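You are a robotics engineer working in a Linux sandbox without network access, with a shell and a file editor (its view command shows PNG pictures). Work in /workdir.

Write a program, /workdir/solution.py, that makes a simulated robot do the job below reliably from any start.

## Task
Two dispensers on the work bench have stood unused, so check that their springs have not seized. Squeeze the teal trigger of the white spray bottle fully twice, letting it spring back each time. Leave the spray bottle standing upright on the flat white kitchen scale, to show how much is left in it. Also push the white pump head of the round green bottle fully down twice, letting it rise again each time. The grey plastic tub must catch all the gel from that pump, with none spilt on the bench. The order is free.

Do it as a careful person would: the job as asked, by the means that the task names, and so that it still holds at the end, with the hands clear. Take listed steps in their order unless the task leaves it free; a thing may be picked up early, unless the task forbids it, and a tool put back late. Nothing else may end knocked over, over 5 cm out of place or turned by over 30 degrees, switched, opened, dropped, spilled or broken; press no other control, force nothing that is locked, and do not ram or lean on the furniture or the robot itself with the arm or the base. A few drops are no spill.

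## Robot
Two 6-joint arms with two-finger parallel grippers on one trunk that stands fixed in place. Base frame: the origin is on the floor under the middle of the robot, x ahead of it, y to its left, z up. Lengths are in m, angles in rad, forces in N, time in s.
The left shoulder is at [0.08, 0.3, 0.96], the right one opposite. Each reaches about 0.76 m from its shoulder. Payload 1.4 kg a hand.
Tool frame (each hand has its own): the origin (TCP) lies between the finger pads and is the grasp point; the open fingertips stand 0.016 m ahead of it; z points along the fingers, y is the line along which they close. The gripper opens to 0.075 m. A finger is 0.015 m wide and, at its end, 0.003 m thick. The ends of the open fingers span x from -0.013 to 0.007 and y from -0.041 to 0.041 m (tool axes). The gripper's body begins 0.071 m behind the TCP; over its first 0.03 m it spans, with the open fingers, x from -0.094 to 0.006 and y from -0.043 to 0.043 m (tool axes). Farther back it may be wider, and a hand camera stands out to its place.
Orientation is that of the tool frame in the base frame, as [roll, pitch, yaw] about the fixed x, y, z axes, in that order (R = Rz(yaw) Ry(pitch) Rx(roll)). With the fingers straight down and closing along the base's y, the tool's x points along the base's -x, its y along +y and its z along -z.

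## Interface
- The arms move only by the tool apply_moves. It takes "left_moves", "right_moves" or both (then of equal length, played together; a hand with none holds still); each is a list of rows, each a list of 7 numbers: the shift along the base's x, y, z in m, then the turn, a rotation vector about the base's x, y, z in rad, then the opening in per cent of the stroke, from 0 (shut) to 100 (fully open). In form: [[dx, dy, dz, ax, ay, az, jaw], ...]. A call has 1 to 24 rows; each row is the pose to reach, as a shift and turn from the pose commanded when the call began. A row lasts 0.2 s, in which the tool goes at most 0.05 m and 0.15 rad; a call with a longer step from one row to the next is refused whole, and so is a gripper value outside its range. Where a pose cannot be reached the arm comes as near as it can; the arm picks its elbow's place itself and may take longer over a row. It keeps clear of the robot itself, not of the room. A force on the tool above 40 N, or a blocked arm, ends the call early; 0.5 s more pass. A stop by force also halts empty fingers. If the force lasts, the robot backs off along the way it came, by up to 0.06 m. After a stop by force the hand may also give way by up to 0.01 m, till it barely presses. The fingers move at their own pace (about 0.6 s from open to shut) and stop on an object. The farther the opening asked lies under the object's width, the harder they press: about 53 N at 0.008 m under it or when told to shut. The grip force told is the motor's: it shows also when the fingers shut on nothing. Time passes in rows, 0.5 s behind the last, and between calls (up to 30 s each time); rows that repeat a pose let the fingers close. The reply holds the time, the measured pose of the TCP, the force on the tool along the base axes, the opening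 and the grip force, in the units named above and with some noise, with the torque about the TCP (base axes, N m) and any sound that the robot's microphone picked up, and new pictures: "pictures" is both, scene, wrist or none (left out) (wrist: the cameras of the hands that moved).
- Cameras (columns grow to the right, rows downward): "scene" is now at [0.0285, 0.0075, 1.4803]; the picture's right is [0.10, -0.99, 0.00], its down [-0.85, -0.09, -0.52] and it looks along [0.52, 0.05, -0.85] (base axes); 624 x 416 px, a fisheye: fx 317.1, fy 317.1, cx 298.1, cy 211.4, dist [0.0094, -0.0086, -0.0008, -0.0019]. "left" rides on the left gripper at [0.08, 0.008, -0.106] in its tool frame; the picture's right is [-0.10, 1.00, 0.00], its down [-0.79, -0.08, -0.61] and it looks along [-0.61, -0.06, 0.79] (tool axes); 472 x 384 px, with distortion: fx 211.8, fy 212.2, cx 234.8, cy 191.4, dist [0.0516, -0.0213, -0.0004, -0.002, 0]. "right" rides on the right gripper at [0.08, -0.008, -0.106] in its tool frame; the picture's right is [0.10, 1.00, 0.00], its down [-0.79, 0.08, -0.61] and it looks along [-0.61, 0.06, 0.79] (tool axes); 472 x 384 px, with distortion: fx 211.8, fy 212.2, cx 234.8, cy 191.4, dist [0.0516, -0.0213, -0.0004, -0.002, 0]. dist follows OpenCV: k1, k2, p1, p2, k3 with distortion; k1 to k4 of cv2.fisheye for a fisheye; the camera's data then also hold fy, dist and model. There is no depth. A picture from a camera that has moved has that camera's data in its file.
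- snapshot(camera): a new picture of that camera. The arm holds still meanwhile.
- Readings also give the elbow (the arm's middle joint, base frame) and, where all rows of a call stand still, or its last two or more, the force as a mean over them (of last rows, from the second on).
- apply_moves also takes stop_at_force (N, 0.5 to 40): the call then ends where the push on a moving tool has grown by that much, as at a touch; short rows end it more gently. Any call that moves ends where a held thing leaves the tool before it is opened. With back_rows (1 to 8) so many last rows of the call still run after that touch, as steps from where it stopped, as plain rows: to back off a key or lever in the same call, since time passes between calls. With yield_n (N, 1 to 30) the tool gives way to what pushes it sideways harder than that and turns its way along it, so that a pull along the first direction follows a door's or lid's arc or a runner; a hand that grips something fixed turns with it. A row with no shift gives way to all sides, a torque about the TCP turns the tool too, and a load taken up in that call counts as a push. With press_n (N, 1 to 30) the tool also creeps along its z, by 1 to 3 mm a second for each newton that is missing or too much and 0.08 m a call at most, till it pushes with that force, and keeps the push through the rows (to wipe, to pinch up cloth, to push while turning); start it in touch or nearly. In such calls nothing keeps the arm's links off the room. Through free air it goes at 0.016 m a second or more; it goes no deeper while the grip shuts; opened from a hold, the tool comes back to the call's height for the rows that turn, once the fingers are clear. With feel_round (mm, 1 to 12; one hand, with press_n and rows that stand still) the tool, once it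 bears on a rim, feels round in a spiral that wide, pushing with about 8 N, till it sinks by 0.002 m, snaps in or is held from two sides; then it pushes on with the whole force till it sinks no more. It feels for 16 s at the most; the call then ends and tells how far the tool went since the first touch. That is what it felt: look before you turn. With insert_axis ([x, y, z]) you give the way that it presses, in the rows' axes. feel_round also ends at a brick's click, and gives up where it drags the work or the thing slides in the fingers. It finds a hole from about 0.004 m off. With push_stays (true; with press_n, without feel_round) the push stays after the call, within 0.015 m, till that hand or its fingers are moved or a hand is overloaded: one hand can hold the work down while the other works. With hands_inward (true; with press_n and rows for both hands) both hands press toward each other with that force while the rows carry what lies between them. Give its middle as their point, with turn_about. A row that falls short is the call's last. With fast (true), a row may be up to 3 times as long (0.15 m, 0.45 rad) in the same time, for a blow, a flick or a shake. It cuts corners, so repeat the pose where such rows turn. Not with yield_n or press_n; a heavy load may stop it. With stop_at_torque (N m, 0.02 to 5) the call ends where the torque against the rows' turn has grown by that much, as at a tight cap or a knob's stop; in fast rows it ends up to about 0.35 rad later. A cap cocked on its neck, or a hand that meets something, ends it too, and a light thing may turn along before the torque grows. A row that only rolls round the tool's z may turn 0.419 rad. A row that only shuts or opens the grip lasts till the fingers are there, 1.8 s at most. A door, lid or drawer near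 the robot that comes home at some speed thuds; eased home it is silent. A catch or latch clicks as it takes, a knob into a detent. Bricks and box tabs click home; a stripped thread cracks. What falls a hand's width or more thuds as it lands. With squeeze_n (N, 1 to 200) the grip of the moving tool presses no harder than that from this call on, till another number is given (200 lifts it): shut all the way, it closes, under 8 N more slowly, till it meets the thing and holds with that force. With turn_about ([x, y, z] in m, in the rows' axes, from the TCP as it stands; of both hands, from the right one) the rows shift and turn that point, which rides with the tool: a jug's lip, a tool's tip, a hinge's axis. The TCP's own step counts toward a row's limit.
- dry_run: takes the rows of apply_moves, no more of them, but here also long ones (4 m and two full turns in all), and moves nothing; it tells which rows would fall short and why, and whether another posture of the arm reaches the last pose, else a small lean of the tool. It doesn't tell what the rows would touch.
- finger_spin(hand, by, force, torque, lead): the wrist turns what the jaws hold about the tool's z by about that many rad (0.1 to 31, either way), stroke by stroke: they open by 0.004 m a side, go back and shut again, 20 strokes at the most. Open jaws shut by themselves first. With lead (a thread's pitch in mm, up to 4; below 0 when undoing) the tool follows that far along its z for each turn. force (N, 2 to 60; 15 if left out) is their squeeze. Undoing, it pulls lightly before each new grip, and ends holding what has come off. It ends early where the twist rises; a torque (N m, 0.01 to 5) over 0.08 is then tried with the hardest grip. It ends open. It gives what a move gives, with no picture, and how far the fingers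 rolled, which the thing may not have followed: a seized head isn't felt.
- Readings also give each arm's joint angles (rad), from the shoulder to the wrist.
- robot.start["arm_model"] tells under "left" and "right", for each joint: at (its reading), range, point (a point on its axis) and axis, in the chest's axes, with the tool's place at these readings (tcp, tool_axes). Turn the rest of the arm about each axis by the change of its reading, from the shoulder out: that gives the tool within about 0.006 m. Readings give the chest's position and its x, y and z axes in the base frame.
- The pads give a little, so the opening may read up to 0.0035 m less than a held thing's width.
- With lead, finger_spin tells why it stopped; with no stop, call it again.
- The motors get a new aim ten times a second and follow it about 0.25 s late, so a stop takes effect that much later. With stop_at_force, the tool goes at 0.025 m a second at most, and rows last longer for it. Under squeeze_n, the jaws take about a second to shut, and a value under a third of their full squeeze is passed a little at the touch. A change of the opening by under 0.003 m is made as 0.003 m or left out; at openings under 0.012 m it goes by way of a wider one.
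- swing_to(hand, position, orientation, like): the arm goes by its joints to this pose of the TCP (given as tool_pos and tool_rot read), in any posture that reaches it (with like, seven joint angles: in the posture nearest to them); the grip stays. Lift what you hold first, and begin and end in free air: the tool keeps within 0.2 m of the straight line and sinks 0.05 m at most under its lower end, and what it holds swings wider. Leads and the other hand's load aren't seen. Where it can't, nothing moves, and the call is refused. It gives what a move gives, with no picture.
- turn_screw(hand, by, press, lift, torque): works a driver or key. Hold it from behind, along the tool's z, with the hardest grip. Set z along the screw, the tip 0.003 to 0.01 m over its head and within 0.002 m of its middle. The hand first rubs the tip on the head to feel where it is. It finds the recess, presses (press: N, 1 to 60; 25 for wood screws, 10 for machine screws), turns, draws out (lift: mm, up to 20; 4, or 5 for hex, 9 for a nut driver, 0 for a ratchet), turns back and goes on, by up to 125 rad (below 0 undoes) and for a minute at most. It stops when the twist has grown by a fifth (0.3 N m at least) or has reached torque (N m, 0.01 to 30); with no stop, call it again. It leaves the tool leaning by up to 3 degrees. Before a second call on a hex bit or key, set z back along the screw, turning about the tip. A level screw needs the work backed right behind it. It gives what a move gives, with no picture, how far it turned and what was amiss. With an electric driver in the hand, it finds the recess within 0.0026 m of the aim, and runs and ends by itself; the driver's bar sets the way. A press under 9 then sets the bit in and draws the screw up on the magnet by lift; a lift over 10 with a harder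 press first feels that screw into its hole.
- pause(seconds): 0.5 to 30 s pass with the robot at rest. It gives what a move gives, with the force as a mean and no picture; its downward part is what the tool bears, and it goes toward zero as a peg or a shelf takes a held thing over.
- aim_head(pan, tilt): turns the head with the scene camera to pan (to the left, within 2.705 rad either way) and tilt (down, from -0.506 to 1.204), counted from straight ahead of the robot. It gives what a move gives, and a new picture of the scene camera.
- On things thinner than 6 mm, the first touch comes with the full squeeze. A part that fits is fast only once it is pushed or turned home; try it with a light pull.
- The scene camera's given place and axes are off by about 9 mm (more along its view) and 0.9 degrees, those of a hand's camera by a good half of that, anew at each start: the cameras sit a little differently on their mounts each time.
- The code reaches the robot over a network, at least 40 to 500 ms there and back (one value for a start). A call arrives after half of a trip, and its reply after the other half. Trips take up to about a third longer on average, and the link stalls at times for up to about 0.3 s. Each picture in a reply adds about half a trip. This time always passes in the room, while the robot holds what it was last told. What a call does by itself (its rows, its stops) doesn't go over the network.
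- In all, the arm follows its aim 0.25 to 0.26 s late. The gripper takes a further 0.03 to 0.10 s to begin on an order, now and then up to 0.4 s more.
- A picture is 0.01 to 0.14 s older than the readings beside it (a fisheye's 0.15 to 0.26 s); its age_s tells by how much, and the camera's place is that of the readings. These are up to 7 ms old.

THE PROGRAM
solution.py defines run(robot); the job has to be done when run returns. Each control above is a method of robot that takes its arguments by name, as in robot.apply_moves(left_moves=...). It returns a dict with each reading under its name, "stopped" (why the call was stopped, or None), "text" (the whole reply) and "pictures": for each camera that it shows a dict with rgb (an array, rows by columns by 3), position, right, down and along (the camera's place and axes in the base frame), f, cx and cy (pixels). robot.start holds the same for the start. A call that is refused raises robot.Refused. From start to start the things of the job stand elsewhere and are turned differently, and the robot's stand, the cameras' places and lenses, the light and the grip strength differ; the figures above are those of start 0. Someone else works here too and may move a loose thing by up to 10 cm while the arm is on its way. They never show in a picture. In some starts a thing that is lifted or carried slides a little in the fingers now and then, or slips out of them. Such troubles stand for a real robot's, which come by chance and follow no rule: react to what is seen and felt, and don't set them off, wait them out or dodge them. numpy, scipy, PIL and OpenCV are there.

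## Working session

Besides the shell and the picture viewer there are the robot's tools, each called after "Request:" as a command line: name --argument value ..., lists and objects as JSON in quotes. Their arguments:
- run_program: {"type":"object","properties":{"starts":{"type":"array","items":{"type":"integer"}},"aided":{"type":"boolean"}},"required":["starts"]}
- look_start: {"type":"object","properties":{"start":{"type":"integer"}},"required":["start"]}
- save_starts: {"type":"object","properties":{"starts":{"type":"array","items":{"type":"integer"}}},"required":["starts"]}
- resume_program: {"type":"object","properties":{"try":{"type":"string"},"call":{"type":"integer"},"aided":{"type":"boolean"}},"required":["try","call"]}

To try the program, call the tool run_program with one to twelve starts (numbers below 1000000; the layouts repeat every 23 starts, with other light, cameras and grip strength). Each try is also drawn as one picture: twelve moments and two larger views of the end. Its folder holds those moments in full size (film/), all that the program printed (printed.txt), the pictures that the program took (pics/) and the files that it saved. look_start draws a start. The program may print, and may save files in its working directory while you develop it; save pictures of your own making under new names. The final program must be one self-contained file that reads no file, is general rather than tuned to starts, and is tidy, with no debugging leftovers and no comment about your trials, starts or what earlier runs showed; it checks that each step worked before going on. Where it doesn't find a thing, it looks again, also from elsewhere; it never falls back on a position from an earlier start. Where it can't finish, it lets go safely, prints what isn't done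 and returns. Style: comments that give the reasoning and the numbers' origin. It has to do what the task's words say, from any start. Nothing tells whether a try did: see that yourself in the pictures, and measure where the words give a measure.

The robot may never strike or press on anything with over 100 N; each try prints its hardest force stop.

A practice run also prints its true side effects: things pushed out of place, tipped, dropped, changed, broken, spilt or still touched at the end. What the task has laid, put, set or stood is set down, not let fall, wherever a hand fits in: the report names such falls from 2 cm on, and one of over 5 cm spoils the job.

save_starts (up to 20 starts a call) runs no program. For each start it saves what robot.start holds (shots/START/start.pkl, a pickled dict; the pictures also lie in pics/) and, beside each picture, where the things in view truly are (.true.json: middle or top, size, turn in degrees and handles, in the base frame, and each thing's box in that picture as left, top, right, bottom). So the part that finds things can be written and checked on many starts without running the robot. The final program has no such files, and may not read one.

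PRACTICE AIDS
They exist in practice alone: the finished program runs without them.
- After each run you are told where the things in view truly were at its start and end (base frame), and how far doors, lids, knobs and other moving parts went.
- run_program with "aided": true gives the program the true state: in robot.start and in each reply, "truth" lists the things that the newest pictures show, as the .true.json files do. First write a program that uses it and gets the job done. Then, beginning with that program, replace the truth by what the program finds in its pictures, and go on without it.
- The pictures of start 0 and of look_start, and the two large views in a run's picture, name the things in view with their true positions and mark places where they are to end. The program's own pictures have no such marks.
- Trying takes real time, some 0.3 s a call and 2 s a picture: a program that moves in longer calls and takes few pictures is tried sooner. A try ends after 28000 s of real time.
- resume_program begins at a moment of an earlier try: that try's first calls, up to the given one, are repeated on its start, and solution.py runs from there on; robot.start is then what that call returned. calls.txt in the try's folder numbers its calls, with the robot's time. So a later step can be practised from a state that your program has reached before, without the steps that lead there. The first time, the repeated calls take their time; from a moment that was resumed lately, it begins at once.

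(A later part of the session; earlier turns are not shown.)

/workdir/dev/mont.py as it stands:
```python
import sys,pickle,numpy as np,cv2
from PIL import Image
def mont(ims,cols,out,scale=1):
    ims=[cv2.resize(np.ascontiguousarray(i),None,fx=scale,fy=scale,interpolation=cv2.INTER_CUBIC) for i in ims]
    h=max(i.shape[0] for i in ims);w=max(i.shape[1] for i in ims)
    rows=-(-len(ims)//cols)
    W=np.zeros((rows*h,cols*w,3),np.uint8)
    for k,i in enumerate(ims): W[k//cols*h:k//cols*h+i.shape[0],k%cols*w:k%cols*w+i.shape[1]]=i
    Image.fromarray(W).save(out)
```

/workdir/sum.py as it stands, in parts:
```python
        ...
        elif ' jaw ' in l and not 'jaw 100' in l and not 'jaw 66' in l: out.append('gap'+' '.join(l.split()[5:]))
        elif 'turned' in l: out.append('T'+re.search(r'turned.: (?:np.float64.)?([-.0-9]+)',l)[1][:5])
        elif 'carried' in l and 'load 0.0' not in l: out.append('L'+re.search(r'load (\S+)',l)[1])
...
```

```bash
cd /workdir && cat src/4_job.py
```

```text
# ---------------------------------------------------------------- the job

BENCH, TUB_FLOOR = 0.86, 0.004
YAW = np.eye(7)[3]  # a pose's change for a turn of 1 rad
# For each thing: height of its foot, its telling colour and that patch's size, least match of a true fit.
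WANTED = {SPRAY: (BENCH, "teal", 0.04, 0.65), PUMP: (BENCH + TUB_FLOOR, "green", 0.08, 0.6),
          SCALE: (BENCH, "white", 0.17, 0.75), TUB: (BENCH, "grey", 0.3, 0.5)}
PAN = np.array([0.018, 0, 0.018])  # middle of the scale's weighing area, clear of display and key
TARE_KEY = np.array(rings((19, 5), at=(-86, -55))) / 1000
OUTLET = np.array([0.113, 0, 0.163])  # of the pump's spout
PUMP_TOP = 0.185
NECK = np.array([0, 0, 0.190])  # the fingers fit between the shoulder at 183 mm and the collar at 210 mm
# Half way between the collar's back and the trigger's front. The fingers' upper edge slants; pointing
# up a little, it passes under the head's tail and still lays the flat of the pad on the trigger's knee.
TRIGGER_GRIP, TRIGGER_DIP = np.array([0.014, 0, 0.203]), -0.1
FLEX = 0.0004  # m per N by which the links bend beyond what the readings show


def lean_of(pose):
    return turn([pose[4], pose[5], 0])


def spot(model, pose, point):
    axes, foot = model.frame(pose)
    return foot + point @ axes.T


def within(model, pose, place):
    """A place in a thing's own frame."""
    axes, foot = model.frame(pose)
    return (place - foot) @ axes


def backed(pose, distance):
    place, axes = pose
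    return place - distance * axes[:, 2], axes


def right_way_round(view, scale, before):
    """The scale's two ends look alike but for its black key, which the bottle may hide later on."""
    ways = scale, scale + np.pi * YAW
    if before is not None:
        return max(ways, key=lambda way: np.cos(way[3] - before[3]))
    return min(ways, key=lambda way: sample(view.maps["white"], view.project(spot(SCALE, way, TARE_KEY))[None]).mean())


def on_scale(bottle, scale):
    """Upright, with its whole foot (93 mm long) on the weighing area (140 mm wide)."""
    foot = within(SCALE, scale, spot(SPRAY, bottle, np.zeros(3))) - PAN
    return np.abs(foot[:2]).max() < 0.023 and np.hypot(*(bottle - scale)[4:6]) < 0.08


def ground_under(bottle, scale):
    """How high above the bench the bottle would stand if let down; None over the scale's edge."""
    foot = np.array([(0, 0, 0)] + rings((0, 50, 28))) / 1000
    inside = (np.array([0.109, 0.0845]) - np.abs(within(SCALE, scale, spot(SPRAY, bottle, foot))[:, :2])).min(1)
    return SCALE.height if inside[0] > 0.025 else 0.0 if inside.max() < 0 else None


def over_tub(pump, tub):
    """How far inside the tub's walls the gel will fall."""
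    return (np.array([0.146, 0.167]) - np.abs(within(TUB, tub, spot(PUMP, pump, OUTLET))[:2])).min()


class Job:
    def __init__(self, robot):
        self.robot = robot
        self.left, self.right = Arm(robot, "left"), Arm(robot, "right")
        self.pumps = self.squeezes = 0
        self.weighed = False
        self.opening = 100  # with which the left hand went round the spray bottle, and comes away again
        self.tried = []  # headings from which the spray bottle's neck was approached in vain
        self.seen = {}  # latest pose of each thing by the scene camera
        self.eye = None  # where that camera was

    # ------------------------------------------------------------ looking

    def prepare(self, arm):
        """Lifts a hand straight up (it may hang inside the tub) and calibrates its camera."""
        arm.reach(np.r_[arm.place[:2], max(arm.place[2], 1.0)], pointing(0, 1.4))
        arm.calibrate()
        self.park(arm)
        if arm.mount_match < 0.8:  # a dark background hides the black fingers; here it is another one
            arm.calibrate()

    def travel(self, arm, place, axes):
        """A long move with all joints turning evenly, but drawn back where that would sweep the spray bottle."""
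        def near(place, axes):  # the nozzle stands out by 57 mm, the open fingers by 44 mm
            hand = np.linspace(place, place - 0.15 * axes[:, 2], 6)
            return SPRAY in self.seen and np.linalg.norm((hand - self.seen[SPRAY][:3])[:, :2], axis=1).min() < 0.14

        way = []
        for joints in np.linspace(arm.joints, arm.inverse(place, axes), 10)[1:-1]:
            drawn = [backed(arm.forward(joints), distance) for distance in np.arange(0, 0.2, 0.005)]
            way.append(next((pose for pose in drawn if not near(*pose)), drawn[-1]))
        arm.reach(place, axes, way=way)

    def park(self, arm, aside=0.33):
        """Near the robot and high, where the hand hides nothing on the bench."""
        self.travel(arm, np.array([0.36, aside * arm.outward, 1.13]), pointing(0, 0.5))
        if np.abs(arm.aim - arm.joints).max() > 0.04:  # more than friction: a stop has shifted the command
            arm.forget()
        arm.parked = True

    def look(self, *models):
        """Takes a scene picture and returns those of the things that it shows."""
        view = View(self.robot.snapshot(camera="scene")["pictures"]["scene"])
        view.screens = self.left.solids() + self.right.solids()
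        found, self.eye = {}, view.eye
        for model in models:  # tall things first, as they hide the flat ones
            base, colour, size, least = WANTED[model]
            pose, match = None, 0.0
            if model in self.seen:
                pose, match = track(view, model, self.seen[model], [0.015, 0.015, 0.012, 0.1, 0.04, 0.04, 0], 14)
            if match < least + 0.15:
                elsewhere = search(view, model, base, colour, size)
                if elsewhere[1] > match + 0.08:  # only a clearly better fit shows that the thing has moved
                    pose, match = elsewhere
            if match > least:
                if model is SCALE:
                    pose = right_way_round(view, pose, self.seen.get(SCALE))
                found[model] = self.seen[model] = pose
                view.screens += model.solids(pose)
        return found

    def survey(self, *models):
        """Finds the things, if need be with the head turned and the hands moved aside."""
        found = {}
        for pan, tilt, aside in ((0, 0.8, None), (0, 0.8, 0.48), (0.4, 0.8, None), (-0.4, 0.8, None), (0, 1.05, None)):
            for arm in (self.left, self.right) if aside else ():
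                self.park(arm, aside)
            self.robot.aim_head(pan=pan, tilt=tilt)
            found.update(self.look(*models))
            if len(found) == len(models):
                return [found[model] for model in models]
        raise Setback("cannot find the " + " and the ".join(model.name for model in models if model not in found))

    def ranged(self, model, other, height):
        """A thing's pose, moved along the line of sight till its foot is this high above another's.

        Its size in the picture tells its distance only within 2 cm, too little to compare two things.
        """
        pose = self.seen[model]
        ray = pose[:3] - self.eye
        rise = height - within(other, self.seen[other], spot(model, pose, np.zeros(3)))[2]
        return pose + np.r_[ray * rise / ray[2], np.zeros(4)]

    def line_up(self, arm, model, pose, target, tolerance, moving=False):
        """Moves to target(pose) and looks, till the hand is where it should be by what it sees."""
        for _ in range(3):
            arm.reach(*arm.eased(*target(pose)), pace=0.02)
            before, pose = pose, arm.sight(model, pose, moving=moving)
            if np.linalg.norm(pose[:3] - before[:3]) > 0.02:
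                raise Setback(f"the {model.name} has moved")
            if np.linalg.norm(target(pose)[0] - arm.place) < tolerance:
                break
        if np.linalg.norm(target(pose)[0] - arm.place) > tolerance + 0.003:
            raise Setback(f"the {arm.side} hand does not come in line with the {model.name}")
        return pose

    # ------------------------------------------------------------ the pump

    def pump(self):
        """Presses the head with the side of the shut fingers, from the right.

        Fingers that point down would fold the weak wrist; lying level and turned well across the
        forearm they load it least, and their camera sees the stem.
        """
        arm = self.right
        pose, _ = self.survey(PUMP, TUB)
        top = spot(PUMP, pose, PUMP_TOP * UP)
        headings = [h for h in np.radians(np.arange(-20, 90)) if arm.room(top, pointing(h, 0.07, np.pi / 2)) > 0.28]
        if not headings:
            raise Setback("the pump is out of reach")

        def touch(pose, above=0.0):
            # The lower finger's side lies 5 mm under the TCP, and its middle 3 mm beside it.
            axes = lean_of(pose) @ pointing(headings[-1], 0.07, np.pi / 2)
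            return spot(PUMP, pose, (PUMP_TOP + 0.005 + above) * UP) + 0.003 * axes[:, 0], axes

        arm.jaw = 0
        self.travel(arm, *arm.eased(*backed(touch(pose, 0.065), 0.04)))
        pose = arm.sight(PUMP, pose, first=True)
        pose = self.line_up(arm, PUMP, pose, lambda p: touch(p, 0.025), 0.003, moving=True)
        while self.pumps < 2:
            if len(self.look(PUMP, TUB)) < 2 or over_tub(self.ranged(PUMP, TUB, TUB_FLOOR), self.seen[TUB]) < 0.012:
                raise Setback("the spout is not seen to be over the tub")
            self.press(pose, touch(pose))
            arm.play([arm.inverse(*touch(pose, 0.03)) + arm.bias], pace=0.02)
            arm.jaw = 0
            pose = self.line_up(arm, PUMP, pose, lambda p: touch(p, 0.025), 0.003, moving=True)
            if pose[6] > 0.2:
                self.robot.pause(seconds=3)
                if arm.sight(PUMP, pose, moving=True)[6] > 0.2:
                    raise Setback("the pump head does not rise again")

    def press(self, pose, touch):
        """One stroke, in stages, watching the stem."""
        arm = self.right

        def push(force):
            goal = arm.inverse(touch[0] - (0.013 * min(force / 20, 1) + 0.0003 * force) * UP, touch[1])
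            arm.play([goal + arm.bias - force * arm.give(goal)] * 3, pace=0.02)
            return arm.sight(PUMP, pose - np.r_[FLEX * force * UP, np.zeros(4)], moving=True)[6]

        force = 12
        depths = [push(force)]
        if depths[0] < 0.12:
            raise Setback("the finger has missed the pump head")
        try:
            # The arm counts as blocked when the tool lags 0.145 m behind its command, so stay under that.
            # Opening the jaws then drives the lower finger on, 4.5 mm a step, while friction holds the joints.
            for stage in range(7):
                lag = np.linalg.norm(arm.forward(arm.aim)[0] - arm.place)
                if stage < 2:
                    force = min(force + ((0.114, 0.132)[stage] - lag) / (arm.give(arm.joints) ** 2 @ STIFFNESS), 29)
                elif lag < 0.1395:
                    arm.jaw += 12
                else:
                    break
                depths.append(push(force))
                if min(depths[-2:]) > 0.92 and depths[-1] < depths[-2] + 0.015:
                    break  # within the picture's 1 mm of the stop, and going no deeper
        finally:
            self.pumps += max(depths) > 0.8  # the dose is out: a further stroke would be one too many
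        if max(depths) <= 0.8:
            raise Setback("the pump head did not go all the way down")

    # ------------------------------------------------------------ the spray bottle

    def spray_step(self):
        """Does what is next for the spray bottle, or confirms that it stands on the scale, squeezed."""
        bottle, scale = self.survey(SPRAY, SCALE)
        raised = self.ranged(SPRAY, SCALE, SCALE.height)
        if ground_under(raised, scale):
            bottle = self.seen[SPRAY] = raised
        self.weighed = on_scale(bottle, scale)
        if self.weighed and self.squeezes >= 2:
            return
        ease, angle = self.trigger_side(bottle)
        ready, self.weighed = self.weighed and ease > 0.05, False
        if ready:
            self.squeeze(bottle, angle)
        else:
            self.weigh(bottle, ground_under(bottle, scale) or 0.0)

    def ease_of(self, place, heading, dip=0.0):
        """Joint room of the left arm over the last 4 cm to a grip, less if its camera nears the tub."""
        pose = place, pointing(heading, dip)
        ease = min(self.left.room(*pose), self.left.room(*backed(pose, 0.04)), 0.3)
        for distance in (0.1, 0.18) if TUB in self.seen else ():  # the camera hangs as low as the rim
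            beside = (np.abs(within(TUB, self.seen[TUB], backed(pose, distance)[0])[:2]) - [0.153, 0.174]).max()
            ease = min(ease, 8 * (beside - 0.02))
        return ease

    def trigger_side(self, bottle):
        """The ease of squeezing from the better side, and that side's angle from the nozzle."""
        grip = spot(SPRAY, bottle, TRIGGER_GRIP)
        return max((self.ease_of(grip, bottle[3] + side, TRIGGER_DIP), side) for side in (-np.pi / 2, np.pi / 2))

    def close_in(self, pose, point, angle, dip, opening, tolerance):
        """Brings the open left hand round a point of the spray bottle, at an angle from the nozzle."""
        arm = self.left

        def target(pose, back=0.0, dip=dip):
            return backed((spot(SPRAY, pose, point), lean_of(pose) @ pointing(pose[3] + angle, dip)), back)

        arm.jaw = self.opening = opening
        self.travel(arm, *arm.eased(*target(pose, 0.125, 0.25)))  # dipped, as the camera looks upward
        pose = arm.sight(SPRAY, pose, first=True)
        pose = self.line_up(arm, SPRAY, pose, lambda p: target(p, 0.075, 0.08 + dip / 2), 0.006)
        pose = self.line_up(arm, SPRAY, pose, lambda p: target(p, 0.04), tolerance)
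        return self.line_up(arm, SPRAY, pose, target, tolerance), target

    def grasp(self, bottle):
        """Shuts the left hand on the neck, from behind, in front or a side."""
        arm, neck = self.left, spot(SPRAY, bottle, NECK)

        def merit(angle):
            heading, skew = bottle[3] + angle, abs(wrap(4 * angle)) / 4
            repeats = sum(abs(wrap(heading - old)) < 0.4 for old in self.tried)
            return (self.ease_of(neck, heading) - 0.5 * skew - 0.1 * repeats
                    - 0.1 * abs(wrap(heading - arm.crosswise(neck))))

        angle = max((k * np.pi / 2 + skew for k in range(4) for skew in np.linspace(-0.3, 0.3, 9)), key=merit)
        if self.ease_of(neck, bottle[3] + angle) < -0.15:
            raise Setback("the spray bottle is out of reach")
        self.tried.append(bottle[3] + angle)
        # From the side, one finger has to pass between neck and trigger: 50 mm leave 11 mm each way.
        self.close_in(bottle, NECK, angle, 0.0, 66 if abs(np.sin(angle)) > 0.7 else 100, 0.003)
        arm.set_jaw(0)
        if not 0.022 < arm.gap < 0.037:  # the neck is 27 mm thick, the collar 31 mm
            raise Setback("the fingers have not shut on the bottle's neck")
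        self.tried.pop()

    def carry(self, shift=np.zeros(3), tilt=np.zeros(3), turned=None):
        """Moves the held bottle in a straight line and notes where it should be."""
        arm = self.left
        place, axes = arm.place, arm.axes
        if turned is None:  # so that the hand ends crosswise
            turned = wrap(arm.crosswise(place + shift) - np.arctan2(axes[1, 2], axes[0, 2]))
        shares = np.linspace(0, 1, int(max(np.linalg.norm(shift) / 0.015, abs(turned) / 0.07)) + 2)[1:]
        way = [(place + share * shift, turn_z(share * turned) @ turn(share * tilt) @ axes) for share in shares]
        arm.follow(way, pace=0.02)
        if arm.load and np.linalg.norm(arm.place - way[-1][0]) > 0.003:
            arm.reach(*way[-1], pace=0.012)
        self.seen[SPRAY] = self.seen[SPRAY] + np.r_[arm.place - place, turned, tilt[:2], 0]

    def sinking(self):
        """Looks at the held bottle and tells how far it has slid down from where it should be."""
        expected = self.seen[SPRAY][:3]
        self.look(SPRAY, SCALE)  # in one picture, so that the camera's own error drops out between them
        ray, expected = self.seen[SPRAY][:3] - self.eye, expected - self.eye
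        sunk = expected[2] - ray[2] * (ray[:2] @ expected[:2]) / (ray[:2] @ ray[:2])
        return sunk if sunk > 0.007 else 0.0  # up to 5 mm come from the errors of the readings

    def weigh(self, bottle, ground):
        """Takes the bottle by its neck and stands it on the scale, in short legs and low all the way."""
        arm = self.left
        hover = np.array([0.006, 0.003, 0.016])  # relieved of the weight, the hand draws back by some mm
        self.grasp(bottle)
        free_bias, height, slid = arm.bias.copy(), ground, 0.0
        weight = 7.0  # a first guess; the arm's sag tells the rest
        try:
            self.carry()  # turned while it still stands, as the straight wrist cannot lift it
            self.look(SPRAY, SCALE)
            level = arm.place[2] - height  # of the hand, with the bottle's foot on the bench
            for _ in range(20):
                bottle, scale = self.ranged(SPRAY, SCALE, height), self.seen[SCALE]
                self.seen[SPRAY], ground = bottle, ground_under(bottle, scale)
                if slid > 0.012 and ground is not None:  # across the scale's edge it could not stand
                    raise Setback("the spray bottle slides in the fingers")
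                shift = spot(SCALE, scale, PAN + NECK + hover) - spot(SPRAY, bottle, NECK)
                tilt, way = np.r_[(scale - bottle)[4:6], 0], np.linalg.norm(shift[:2])
                if way < 0.008 and np.linalg.norm(tilt) < 0.04:
                    break
                shift[:2] *= 0 if shift[2] > 0.008 else min(0.05 / way, 1)
                arm.load = weight
                self.carry(shift, tilt)
                weight = max(arm.load, 0.9 * weight)  # the load falls off if the foot comes to rest
                slid += self.sinking()
                height = arm.place[2] - FLEX * arm.load - level - slid
        finally:
            self.set_down(max(height - (ground or 0.0), 0.0), free_bias)
        if self.squeezes < 2:
            self.present_trigger()

    def set_down(self, drop, free_bias):
        """Lowers the hand and then stops bearing the weight: the soft joints do the rest."""
        arm = self.left
        if arm.gap > 0.012:  # not if it has slipped out
            goal = arm.inverse(arm.place - (drop + FLEX * arm.load) * UP, arm.axes)
            arm.play([goal + arm.bias + 0.7 * arm.load * arm.give(goal), goal + free_bias, goal + free_bias], pace=0.01)
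            self.seen[SPRAY] = self.seen[SPRAY] - np.r_[drop * UP, np.zeros(4)]
        arm.bias = free_bias
        arm.relax()

    def present_trigger(self):
        """Turns the standing bottle by the least angle that lets the hand squeeze it, give or take 0.1 rad."""
        arm = self.left

        def merit(angle):
            ease = min(self.trigger_side(self.seen[SPRAY] + (angle + slack) * YAW)[0] for slack in (-0.1, 0.1))
            return min(ease, arm.room(arm.place, turn_z(angle) @ arm.axes), 0.12) - 0.02 * abs(angle)

        self.carry(turned=max(np.linspace(-1.6, 1.6, 65), key=merit))
        arm.relax()

    def squeeze(self, bottle, angle):
        """Squeezes the trigger against the collar, from the side."""
        arm = self.left
        point = TRIGGER_GRIP - 0.002 * turn_z(angle)[:, 0]  # any deeper, and the finger would brush the tail
        pose, target = self.close_in(bottle, point, angle, TRIGGER_DIP, 100, 0.0022)
        while self.squeezes < 2:
            if np.linalg.norm(rotation_vector(target(pose)[1] @ arm.axes.T)) > 0.15:
                raise Setback("the fingers are askew to the trigger")
            # Collar and trigger span 61 mm at rest and 51 mm at the stop, so their middle moves back by 5 mm.
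            # The openings are 48, 44 and 40 mm: harder only as needed, lest the trigger be spun off the pad.
            follow = -0.005 * SPRAY.frame(pose)[0][:, 0]
            try:
                full = "click" in arm.set_jaw(64, follow) or any("click" in arm.set_jaw(jaw) for jaw in (59, 53))
                full = full or arm.gap < 0.055 and arm.sight(SPRAY, pose, moving=True)[6] > 0.85
                self.squeezes += full
            finally:
                arm.set_jaw(100, -follow)
            pose = arm.sight(SPRAY, pose, moving=True)
            if not full:
                raise Setback("the trigger did not go all the way")
            if pose[6] > 0.4:
                raise Setback("the trigger does not spring back")
            if self.squeezes < 2:
                pose = self.line_up(arm, SPRAY, np.r_[pose[:6], 0], target, 0.0022)

    # ------------------------------------------------------------ leaving

    def withdraw(self, arm):
        """Lets go, takes the hand out the way it came, and parks it."""
        if arm is self.right:
            arm.relax()
            arm.follow([arm.eased(*backed((arm.place + 0.05 * UP, arm.axes), 0.03))])
        else:
            if arm.jaw < self.opening:
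                arm.set_jaw(self.opening)
            arm.follow([arm.eased(*backed((arm.place, arm.axes), d)) for d in (0.03, 0.06, 0.09)], pace=0.02)
        self.park(arm)

    def attempt(self, step, arm):
        """Runs a step and leaves the hand clear, however the step went."""
        for action in (step, *2 * [lambda: arm.parked or self.withdraw(arm)]):
            try:
                action()
            except (Setback, self.robot.Refused) as setback:
                print("setback:", setback)


def run(robot):
    job = Job(robot)
    for arm in (job.left, job.right):
        job.attempt(lambda: job.prepare(arm), arm)
    for _ in range(5):
        if job.pumps < 2:
            job.attempt(job.pump, job.right)
    for _ in range(12):
        if not (job.weighed and job.squeezes >= 2):
            job.attempt(job.spray_step, job.left)
    undone = [text for text, done in ((f"the pump was pushed {job.pumps} of 2 times", job.pumps >= 2),
                                      (f"the trigger was squeezed {job.squeezes} of 2 times", job.squeezes >= 2),
                                      ("the spray bottle was not seen on the scale", job.weighed)) if not done]
    print("not done: " + "; ".join(undone) if undone else "done")
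```

```bash
cd /workdir && sed -i "s/elif 'turned' in l:/elif \"'turned'\" in l:/" sum.py && python sum.py 031; cat dev/dbg.py; cat dev/t_wr.py; ls runs | tail -12; ls dev; ls shots | wc -l
```

```text
031_start17 calls 129 low {'pump': 0.81, 'spray': 0.68} | done
  pump 0.79/0.84@111 0.95/0.96@126 0.98/1.00@130 0.94/1.00@135 | 0.84/0.85@112 0.96/0.96@127 0.92/1.00@131 |
   [ -93 -195 -0 ] in(90,-62) gap31.4 
   !! scale MISSING
 L8.7 s3.0 L8.8 s-0.2 L8.3 s-1.3 L8.3 s0.2 L8.4 s-0.2 DOWN[ 4 -2 15 ] T0.0 [-0 -3 0 ] in(90,-42) gap50.5 click gap51.8 click [-1 -4 0 ]
031_start36 calls 130 low {'pump': 0.85, 'spray': 0.57} | done
  pump 0.99/1.00@108 0.94/1.00@117 | 0.93/1.00@107 0.92/1.00@114 |
   [ -72 -210 0 ] in(90,-3) gap30.7 L8.3 s5.1 L8.2 s-1.6 L8.2 s0.2 L8.2 s-0.7 L8.9 s-0.9 L8.5 s-0.5 DOWN[ 7 5 19 ] T0.0 [-2 1 -0 ] in(90,-53) gap52.2 click gap52.2 click [ 1 5 -0 ]
031_start37 calls 114 low {'pump': 0.85, 'spray': 0.69} | done
  pump 0.93/1.00@110 0.93/1.00@132 | 0.94/1.00@111 0.93/1.00@130 |
   [ -20 -162 0 ] in(9,-69) gap30.0 L8.9 s2.1 L8.1 s-0.1 L8.1 s-0.3 L7.7 s-0.3 DOWN[ 5 -3 15 ] T0.0 [-3 -5 0 ] in(90,31) gap52.4 click gap52.4 click [-4 -1 0 ]
031_start38 calls 122 low {'pump': 0.76, 'spray': 0.56} | done
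  pump 0.97/1.00@116 0.95/1.00@131 | 0.99/1.00@116 0.96/1.00@130 |
   [-121 -161 0 ] in(180,-3) gap30.1 
   !! scale MISSING
 L7.6 s2.3 L7.4 s1.1 L7.4 s-0.6 L7.2 s-0.2 L6.9 s-0.7 DOWN[ 5 3 18 ] T0.0 [ 2 1 -0 ] in(-90,42) gap49.5 click gap49.6 click [-11 12 -0 ]
031_start39 calls 144 low {'pump': 0.85, 'spray': 0.59} | done
  pump 0.97/1.00@110 0.95/1.00@118 | 0.96/1.00@111 1.01/1.00@119 1.00/1.00@123 |
   [ 11 -178 0 ] in(180,-63) gap30.0 L1.0 s65.8 DOWN[ 30 -169 -18 ] 
   !! 68 93.1 SETBACK in weigh the spray bottle slides in the fingers []
 in(184,-65) gap30.3 L9.1 s2.3 L8.0 s-0.3 L8.3 s0.3 L8.2 s-0.2 L8.1 s-0.4 DOWN[ 7 4 17 ] T0.0 [2 1 0 ] in(-90,38) gap50.4 click gap51.6 click [-3 6 0 ]
031_start40 calls 145 low {'pump': 0.85, 'spray': 0.71} | done
  pump 0.82/0.85@111 0.93/0.99@126 1.00/1.00@131 0.97/1.00@134 | 0.86/0.90@110 0.94/1.00@127 1.00/1.00@132 0.94/1.00@136 |
   [ -97 -197 0 ] in(90,-62) gap30.4 
   !! scale MISSING
 L8.5 s2.3 L8.8 s0.3 L8.4 s-2.1 L8.2 s3.6 L8.0 s0.4 L8.2 s0.3 DOWN[ 6 1 15 ] T0.0 [ 9 4 -0 ] in(90,-41) gap50.8 click gap51.9 click [ 5 1 -0 ]
031_start63 calls 169 low {'pump': 0.84, 'spray': 0.65} | done
  pump 0.97/1.00@112 0.96/1.00@128 | 0.96/1.00@112 0.94/1.00@128 |
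   [ -96 -197 0 ] in(90,-62) gap30.8 
   !! scale MISSING
 L8.1 s12.1 DOWN[ -83 -190 3 ] 
   !! 78 117.2 SETBACK in weigh the spray bottle slides in the fingers []
 in(90,-66) gap30.2 L9.3 s1.7 L8.9 s-1.9 L8.7 s-1.9 L8.9 s-2.4 L8.8 s0.1 DOWN[ 7 5 17 ] T0.0 [11 7 -0 ] in(90,-39) gap52.4 click gap52.4 click [12 7 -0 ]


# ---- debugging wrapper (development only)
import pickle as _pk
LOG=[];TRUTH={}
def _th(n):
    return TRUTH.get(n)
def _true(model):
    n={SPRAY:'spray bottle',PUMP:'stain gel pump bottle',SCALE:'kitchen scale',TUB:'drip tub'}.get(model);s=_th(n)
    if not s: return None
    yaw=np.radians(s['yaw']+{SPRAY:180,PUMP:-90,SCALE:90,TUB:-90}[model])
    z=s['centre'][2]+{SPRAY:.08,PUMP:.07,SCALE:.009,TUB:.05}[model]
    j=_th({SPRAY:'spray bottle trigger',PUMP:'stain gel pump'}.get(model))
    return np.array([*s['centre'][:2],z,yaw,0,0,j['now']/(20 if model is SPRAY else .013) if j else 0]),s.get('tilt')
def _cmp(model,pose):
    t=_true(model)
    if t is None: return 'pose %s'%np.round(pose,3)
    d=pose-t[0];d[3]=wrap(d[3])
    return 'true %s yaw %.0f tilt %s | off %s trav %.2f/%.2f'%(t[0][:3].round(3),np.degrees(wrap(t[0][3])),t[1],(d[:6]*1000).round().astype(int),pose[6],t[0][6])
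class _Robot:
    def __init__(s,r): s.r=r;s.start=r.start;s.Refused=r.Refused;s.n=0;s.clock=0
    def __getattr__(s,name):
        def f(**k):
            res=getattr(s.r,name)(**k);s.n+=1;s.clock=res.get('clock',s.clock)
            T=res.get('truth')
            if T and res.get('pictures'):
                for t in (T['things'] if isinstance(T,dict) else T): TRUTH[t['name']]=t
            if name=='snapshot': LOG.append(dict(kind='pic',n=s.n,cam=k['camera'],pic=res['pictures'][k['camera']],truth=T,fits=[]))
            if name=='apply_moves':
                h='left' if 'left_moves' in k else 'right'
                LOG.append(dict(kind='move',hand=h,n=s.n,rows=k[h+'_moves'],res={a:b for a,b in res.items() if a not in('pictures','truth')}))
                if res.get('heard','click')!='click': say('SOUND',res['heard'])
            return res
        return f
OUT=[]
def say(*a): OUT.append('%3d %5.1f '%(ROBOT.n,ROBOT.clock)+' '.join(map(str,a)))
def _pic(): return next(e for e in LOG[::-1] if e['kind']=='pic')
_track,_search=track,search
LAST=[]
def track(view,model,*a):
    r=_track(view,model,*a);LAST.append(r[1]);_pic()['fits'].append((model.name,r[0].copy(),r[1],view.eye.copy(),view.axes.copy(),a[0].copy()));return r
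def search(view,model,*a):
    r=_search(view,model,*a);LAST.append(-r[1]);_pic()['fits'].append((model.name,r[0].copy(),r[1],view.eye.copy(),view.axes.copy(),None));return r
def _wrap(cls,name,after):
    old=getattr(cls,name)
    def f(self,*a,**k):
        LAST.clear()
        try: r=old(self,*a,**k)
        except Setback as e:
            
            if not hasattr(e,'told'): e.told=1;say('SETBACK in',name,e,np.round(LAST,2))
            raise
        after(self,r,*a,**k);return r
    setattr(cls,name,f)
def _after_sight(arm,r,model,*a,**k):
    _pic().update(p=arm.place,R=arm.axes,gap=arm.gap,pose=r.copy())
    say('  sight',model.name[:5],np.round(LAST,2),_cmp(model,r),'tcp',(within(model,r,arm.place)*1000).round(1),'gap %.1f'%(arm.gap*1000),'load %.1f'%arm.load if arm.load else '','lag %.3f'%np.linalg.norm(arm.forward(arm.aim)[0]-arm.place) if arm.side=='right' else '')
_wrap(Arm,'sight',_after_sight)
_wrap(Arm,'calibrate',lambda arm,r:say('mount',arm.side,(arm.mount*1000).round(1),np.round(LAST,2)))
_wrap(Arm,'forget',lambda arm,r:say('  forget',arm.side))
def _after_look(job,r,*models):
    say('scene',np.round(LAST,2),*['\n            %s %s'%(m.name[:5],_cmp(m,r[m]) if m in r else 'MISSING') for m in models])
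    if SPRAY in r and SCALE in r: say('   foot on pan',((within(SCALE,r[SCALE],spot(SPRAY,r[SPRAY],np.zeros(3)))-PAN)*1000).round(),'lean',((r[SPRAY]-r[SCALE])[4:6]*1000).round())
_wrap(Job,'look',_after_look)
_wrap(Job,'carry',lambda job,r,*a,**k:say('   carried',np.round(a[:1],3),k,'load %.1f'%job.left.load,'lag',(job.left.aim-job.left.joints).round(3),'q',job.left.joints.round(2),'z %.3f gap %.1f'%(job.left.place[2],1000*job.left.gap)))
_wrap(Job,'set_down',lambda job,r,*a:say('   set down: drop %.3f z %.3f'%(a[0],job.left.place[2])))
_wrap(Arm,'set_jaw',lambda arm,r,*a:say('   jaw',a[0],'gap %.1f'%(1000*arm.gap),r))
_wrap(Job,'ranged',lambda job,r,m,o,h:say('   over tub %.3f'%over_tub(r,job.seen[TUB])) if m is PUMP else say('   ranged h %.0f'%(1000*h),_cmp(SPRAY,r),'on pan',((within(SCALE,job.seen[SCALE],spot(SPRAY,r,np.zeros(3)))-PAN)*1000).round(),ground_under(r,job.seen[SCALE])))
_sk=Job.sinking
def _sinking(self):
    e=self.seen[SPRAY][:3];r=_sk(self);ray,e=self.seen[SPRAY][:3]-self.eye,e-self.eye
    say('   sunk %.1f'%(1000*(e[2]-ray[2]*(ray[:2]@e[:2])/(ray[:2]@ray[:2]))));return r
Job.sinking=_sinking
for _n in('pump','weigh','squeeze'): _wrap(Job,_n,lambda job,r,*a,_n=_n:say('==',_n,'returned'))
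_wrap(Job,'close_in',lambda job,r,pose,point,angle,*a:say('   closed in: angle %.0f heading %.0f'%(np.degrees(angle),np.degrees(wrap(pose[3]+angle))),'joints',job.left.joints.round(2)))
_run=run
def run(robot):
    global ROBOT
    ROBOT=_Robot(robot);np.set_printoptions(suppress=True,linewidth=200)
    try: _run(ROBOT)
    finally:
        _pk.dump(LOG,open('log.pkl','wb'));open('trace.txt','w').write('\n'.join(OUT)+'\n')
import sys,pickle,glob
from lib import *
N={'spray bottle':'spray bottle','tub':'drip tub','scale':'kitchen scale'}
for d in sorted(sum((glob.glob(f'/workdir/runs/{p}*') for p in sys.argv[1:]),[])):
    try: L=pickle.load(open(d+'/log.pkl','rb'))
    except Exception: continue
    for e in L:
        if e['kind']!='pic' or not e['truth'] or e['cam']!='scene': continue
        T={t['name']:t for t in (e['truth']['things'] if isinstance(e['truth'],dict) else e['truth'])}
        for k in N:
            F=[f for f in e['fits'] if f[0]==k]
            if not F: continue
            f=max(F,key=lambda f:f[2]);t=T.get(N[k])
            bad=t is None or np.linalg.norm(f[1][:2]-t['centre'][:2])>.045
            if bad and f[2]>.5 or not bad and f[2]<.76: print(d[-11:],e['n'],k,'BAD' if bad else 'ok',[round(float(g[2]),2) for g in F],(f[1][:3]*100).round(),t and t['centre'])
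029_start15
029_start16
029_start17
030_start15
030_start17
031_start17
031_start36
031_start37
031_start38
031_start39
031_start40
031_start63
arm.py
base0.py
base1.py
bundle.py
c_body.py
c_flat.py
c_h0.py
c_h1.py
c_hand.py
c_pump.py
c_spray.py
cam.py
data.py
dbg.py
e1.py
e10.py
e11.py
e12.py
e13.py
e14.py
e15.py
e2.py
e3.py
e4.py
e5.py
e6.py
e7.py
e8.py
e9.py
kin.py
lib.py
lib1.py
models.py
mont.py
opt.py
setpar.py
t1.py
t_b2.py
t_back.py
t_body.py
t_clear.py
t_ease.py
t_fin.py
t_flip.py
t_gain.py
t_lag.py
t_lag2.py
t_lag3.py
t_lift.py
t_low.py
t_moved.py
t_over.py
t_p.py
t_pres.py
t_room.py
t_rows.py
t_search.py
t_slide.py
t_stroke.py
t_travel.py
t_tub.py
t_var.py
t_wr.py
t_wrist.py
v1.py
views.py
vis.py
33
```

```bash
cd /workdir && sed -n '/== pump/,$p' runs/031_start63/trace.txt | grep -v "sight\|carried" | cut -c1-170 | head -70; cat dev/v1.py; cat dev/lib.py; cat dev/t_search.py
```

```text
 39  60.5 == pump returned
 45  71.1 scene [-0.89 -1.  ] 
            spray true [0.418 0.118 1.075] yaw -152 tilt 0 | off [-2  5  1 -6  8  3] trav 0.00/-0.00 
            scale true [0.48  0.31  0.878] yaw 0 tilt 0 | off [ 0  6  1 -7  3  0] trav 0.00/0.00
 45  71.1    foot on pan [ -81. -192.  -17.] lean [5. 3.]
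 45  71.1    ranged h 18 true [0.418 0.118 1.075] yaw -152 tilt 0 | off [-16   0  18  -6   8   3] trav 0.00/-0.00 on pan [ -96. -197.    0.] 0.0
 69 103.3    closed in: angle 90 heading -62 joints [-0.06 -0.12  2.47 -0.8  -1.1  -0.05]
 70 106.4    jaw 0 gap 30.8 
 72 107.7 scene [ 0.86  0.   -0.  ] 
            spray true [0.418 0.118 1.075] yaw -157 tilt 0 | off [-2  5  2 -4 13  6] trav 0.00/-0.00 
            scale MISSING
 72 107.7    ranged h 0 true [0.418 0.118 1.075] yaw -157 tilt 0 | off [ 0  6  0 -4 13  6] trav 0.00/-0.00 on pan [ -80. -190.  -18.] 0.0
 76 113.1 scene [0.85 1.  ] 
            spray true [0.415 0.118 1.098] yaw -156 tilt 2 | off [-5  3  9 -5  8 25] trav 0.00/-0.00 
            scale true [0.48  0.31  0.878] yaw 0 tilt 0 | off [ 0  6  0 -3  0  0] trav 0.00/0.00
 76 113.1    foot on pan [ -93. -194.   14.] lean [ 7. 25.]
 76 113.1    sunk 12.1
 76 113.1    ranged h 21 true [0.415 0.118 1.098] yaw -156 tilt 2 | off [ 5  7 -2 -5  8 25] trav 0.00/-0.00 on pan [ -83. -190.    3.] 0.0
 78 117.2    set down: drop 0.021 z 1.062
 78 117.2 SETBACK in weigh the spray bottle slides in the fingers []
 79 119.9    jaw 66 gap 50.1 
 84 128.9 scene [0.94 1.  ] 
            spray true [0.404 0.118 1.075] yaw -156 tilt 0 | off [ 1  5 -2 -3 10 12] trav 0.00/-0.00 
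            scale true [0.48  0.31  0.878] yaw 0 tilt 0 | off [ 0  6  0 -7  5 -1] trav 0.00/0.00
 84 128.9    foot on pan [ -94. -191.  -19.] lean [ 5. 13.]
 84 128.9    ranged h 18 true [0.404 0.118 1.075] yaw -156 tilt 0 | off [-15   0  17  -3  10  12] trav 0.00/-0.00 on pan [-111. -197.    0.] 0.0
109 160.5    closed in: angle 90 heading -66 joints [-0.05 -0.14  2.49 -0.81 -1.16 -0.05]
110 163.8    jaw 0 gap 30.2 
112 164.9 scene [ 0.87  0.   -0.79] 
            spray true [0.403 0.118 1.075] yaw -158 tilt 0 | off [-1  6  1 -8  9  8] trav 0.00/-0.00 
            scale true [0.48  0.31  0.878] yaw 0 tilt 0 | off [ -206   386    -2 -1272     0    -1] trav 0.00/0.00
112 164.9    foot on pan [564. -46. -16.] lean [9. 9.]
112 164.9    ranged h 0 true [0.403 0.118 1.075] yaw -158 tilt 0 | off [ 1  6 -1 -8  9  8] trav 0.00/-0.00 on pan [564. -45. -18.] 0.0
116 169.8 scene [ 0.81  0.2  -0.96] 
            spray true [0.404 0.12  1.105] yaw -158 tilt 0 | off [-1  5  2 11  6  9] trav 0.00/-0.00 
            scale true [0.48  0.31  0.878] yaw 0 tilt 0 | off [   -1   409    -4 -1677     1     3] trav 0.00/0.00
116 169.8    foot on pan [580. -15.  18.] lean [5. 5.]
116 169.8    sunk 1.7
116 169.8    ranged h 29 true [0.404 0.12  1.105] yaw -158 tilt 0 | off [ 5  7 -5 11  6  9] trav 0.00/-0.00 on pan [577.  -9.  11.] 0.0
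118 172.5 scene [ 0.91  0.89 -1.  ] 
            spray true [0.412 0.169 1.113] yaw -149 tilt 1 | off [ 2  6 -2 -5 -3  4] trav 0.00/-0.00 
            scale true [0.48  0.31  0.878] yaw 0 tilt 0 | off [   1    7    0 3137    0    0] trav 0.00/0.00
118 172.5    foot on pan [ 49. 142.  19.] lean [-3.  4.]
118 172.5    sunk -1.9
118 172.5    ranged h 37 true [0.412 0.169 1.113] yaw -149 tilt 1 | off [ 2  6 -1 -5 -3  4] trav 0.00/-0.00 on pan [ 49. 142.  19.] 0.0
120 175.3 scene [0.83 1.  ] 
            spray true [0.429 0.218 1.112] yaw -141 tilt 1 | off [ -1   6   0 -14   2  -6] trav 0.00/-0.00 
            scale true [0.48  0.31  0.878] yaw 0 tilt 0 | off [   1    7   -1 3137   -1    2] trav 0.00/0.00
120 175.3    foot on pan [33. 93. 20.] lean [ 3. -8.]
120 175.3    sunk -1.9
120 175.3    ranged h 35 true [0.429 0.218 1.112] yaw -141 tilt 1 | off [  2   7  -2 -14   2  -6] trav 0.00/-0.00 on pan [30. 91. 17.] None
123 178.6 scene [0.82 1.  ] 
            spray true [0.443 0.266 1.111] yaw -134 tilt 1 | off [ -1   6   1 -13  -6  -4] trav 0.00/-0.00 
            scale true [0.48  0.31  0.878] yaw 0 tilt 0 | off [   0    6    0 3141    7    2] trav 0.00/0.00
123 178.6    foot on pan [20. 46. 19.] lean [-14.  -6.]
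123 178.6    sunk -2.4
123 178.6    ranged h 34 true [0.443 0.266 1.111] yaw -134 tilt 1 | off [  2   8  -2 -13  -6  -4] trav 0.00/-0.00 on pan [16. 43. 16.] 0.018
125 180.7 scene [0.85 1.  ] 
            spray true [0.455 0.305 1.111] yaw -129 tilt 0 | off [-2  4  3 -2 -1 10] trav 0.00/-0.00 
            scale true [0.48  0.31  0.878] yaw 0 tilt 0 | off [   1    7    0 3139    9   -2] trav 0.00/0.00
125 180.7    foot on pan [12.  8. 21.] lean [-10.  12.]
125 180.7    sunk 0.1
125 180.7    ranged h 35 true [0.455 0.305 1.111] yaw -129 tilt 0 | off [ 2  7 -1 -2 -1 10] trav 0.00/-0.00 on pan [ 7.  5. 17.] 0.018
127 185.0    set down: drop 0.017 z 1.069
129 187.1 == weigh returned
130 189.9    jaw 66 gap 49.3 
135 200.0 scene [0.87 1.  ] 
            spray true [0.453 0.304 1.093] yaw -129 tilt 0 | off [ 0  5  1  2 -4 12] trav 0.00/-0.00 
            scale true [0.48  0.31  0.878] yaw 0 tilt 0 | off [   1    7    0 3139   12   -3] trav 0.00/0.00
135 200.0    foot on pan [13.  9.  2.] lean [-16.  15.]
import sys,pickle
from lib import *
r=sys.argv[1];L=pickle.load(open(f'/workdir/runs/{r}/log.pkl','rb'))
M={m.name:m for m in(PUMP,TUB,SPRAY,SCALE)}
ims=[]
for n in map(int,sys.argv[2:]):
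    e=next(e for e in L if e['kind']=='pic' and e['n']==n)
    v=View(e['pic'])
    best={}
    for f in e['fits']:
        if f[0] in M and (f[0] not in best or f[2]>best[f[0]][2]): best[f[0]]=f
    for f in best.values():
        v.eye,v.axes=f[3],f[4]
        ims.append(draw(v,M[f[0]],f[1],size=480))
cv2.imwrite('/workdir/m.png',np.hstack([cv2.copyMakeBorder(i,0,480-i.shape[0],0,4,0) for i in ims])[:,:,::-1])
import os
os.environ['OMP_NUM_THREADS']='1';os.environ['OPENBLAS_NUM_THREADS']='1'
for f in('0_head','1_models','2_vision'): exec(open(f'/workdir/src/{f}.py').read())
from data import *
from mont import mont
np.set_printoptions(precision=1,suppress=True,linewidth=170)
def tp(e,w):
    p=true_pose(e,w)
    if p is not None: p[6]/={'spray':np.radians(20),'pump':.013}.get(w,1)
    return p
_S={(e['run'],e['cam']):e for e in starts()};_M={}
def mount(e):
    n=e['run'].split('start')[-1];k=(n,e['cam'])
    if k not in _M:
        s=_S[k] if not(e['cam']=='right' and int(n)%23==2) else e
        v=View(s['pic']);v.eye=s['R'].T@(v.eye-s['p']);v.axes=s['R'].T@v.axes;v.screens=[(PALM,np.eye(3),np.array([.003,0,.018]))]
        _M[k]=track(v,fingers(s['gap']),np.zeros(7),[.005,.005,.005,0,0,0,0],36)[0][:3]
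    return _M[k]
def view_of(e):
    v=View(e['pic'])
    if e['cam']!='scene':
        v.eye=v.eye-e['R']@mount(e)
        v.screens=[(p,e['R'],e['p']) for p in fingers(e['gap']).parts+[PALM]]
    return v
def draw(view,model,pose,size=400,pad=14,full=False):
    l=Outline(view,model,pose)
    box=np.r_[0,0,view.rgb.shape[1::-1]] if full or l.count==0 else np.r_[np.maximum(l.pixels.min(0)-pad,0),l.pixels.max(0)+pad].astype(int)
    im=view.rgb[box[1]:box[3],box[0]:box[2]].astype(np.uint8);scale=size/max(im.shape[:2])
    im=cv2.resize(im,None,fx=scale,fy=scale,interpolation=cv2.INTER_CUBIC)
    if l.count:
      for p,c in zip(l.pixels,l.colour):
        q=((p-box[:2]+.5)*scale-.5).round().astype(int)
        cv2.circle(im,tuple(map(int,q)),1,(255,0,0) if c!='teal' else (255,255,0),-1)
    return im if view.fisheye else im[::-1,::-1]
from lib import *
import time,sys
E=[e for e in load('009*')+load('013*') if e['cam']=='scene' and e['tag']=='park']
seen={}
for e in E: seen.setdefault(e['run'],e)
E=list(seen.values())
if len(sys.argv)>1: E=[e for e in starts() if e['cam']=='scene' and int(e['run'])>22]
for e in E:
    v=view_of(e);out=[];t0=time.time()
    for w,m,base,c,size in(('spray',SPRAY,.86,'teal',.04),('pump',PUMP,.864,'green',.08),('scale',SCALE,.86,'white',.17),('tub',TUB,.86,'grey',.3)):
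        p,mt=search(v,m,base,c,size);t=tp(e,w)
        if t is None: out.append('%s none %.2f'%(w,mt));continue
        if mt>.6:v.screens+=m.solids(p)
        out.append('%s %s %4.0f %.2f'%(w,((p-t)[:3]*1000).round().astype(int),np.degrees(wrap(p[3]-t[3])),mt))
    print(e['run'],' | '.join(out),'%.1fs'%(time.time()-t0),flush=True)
```

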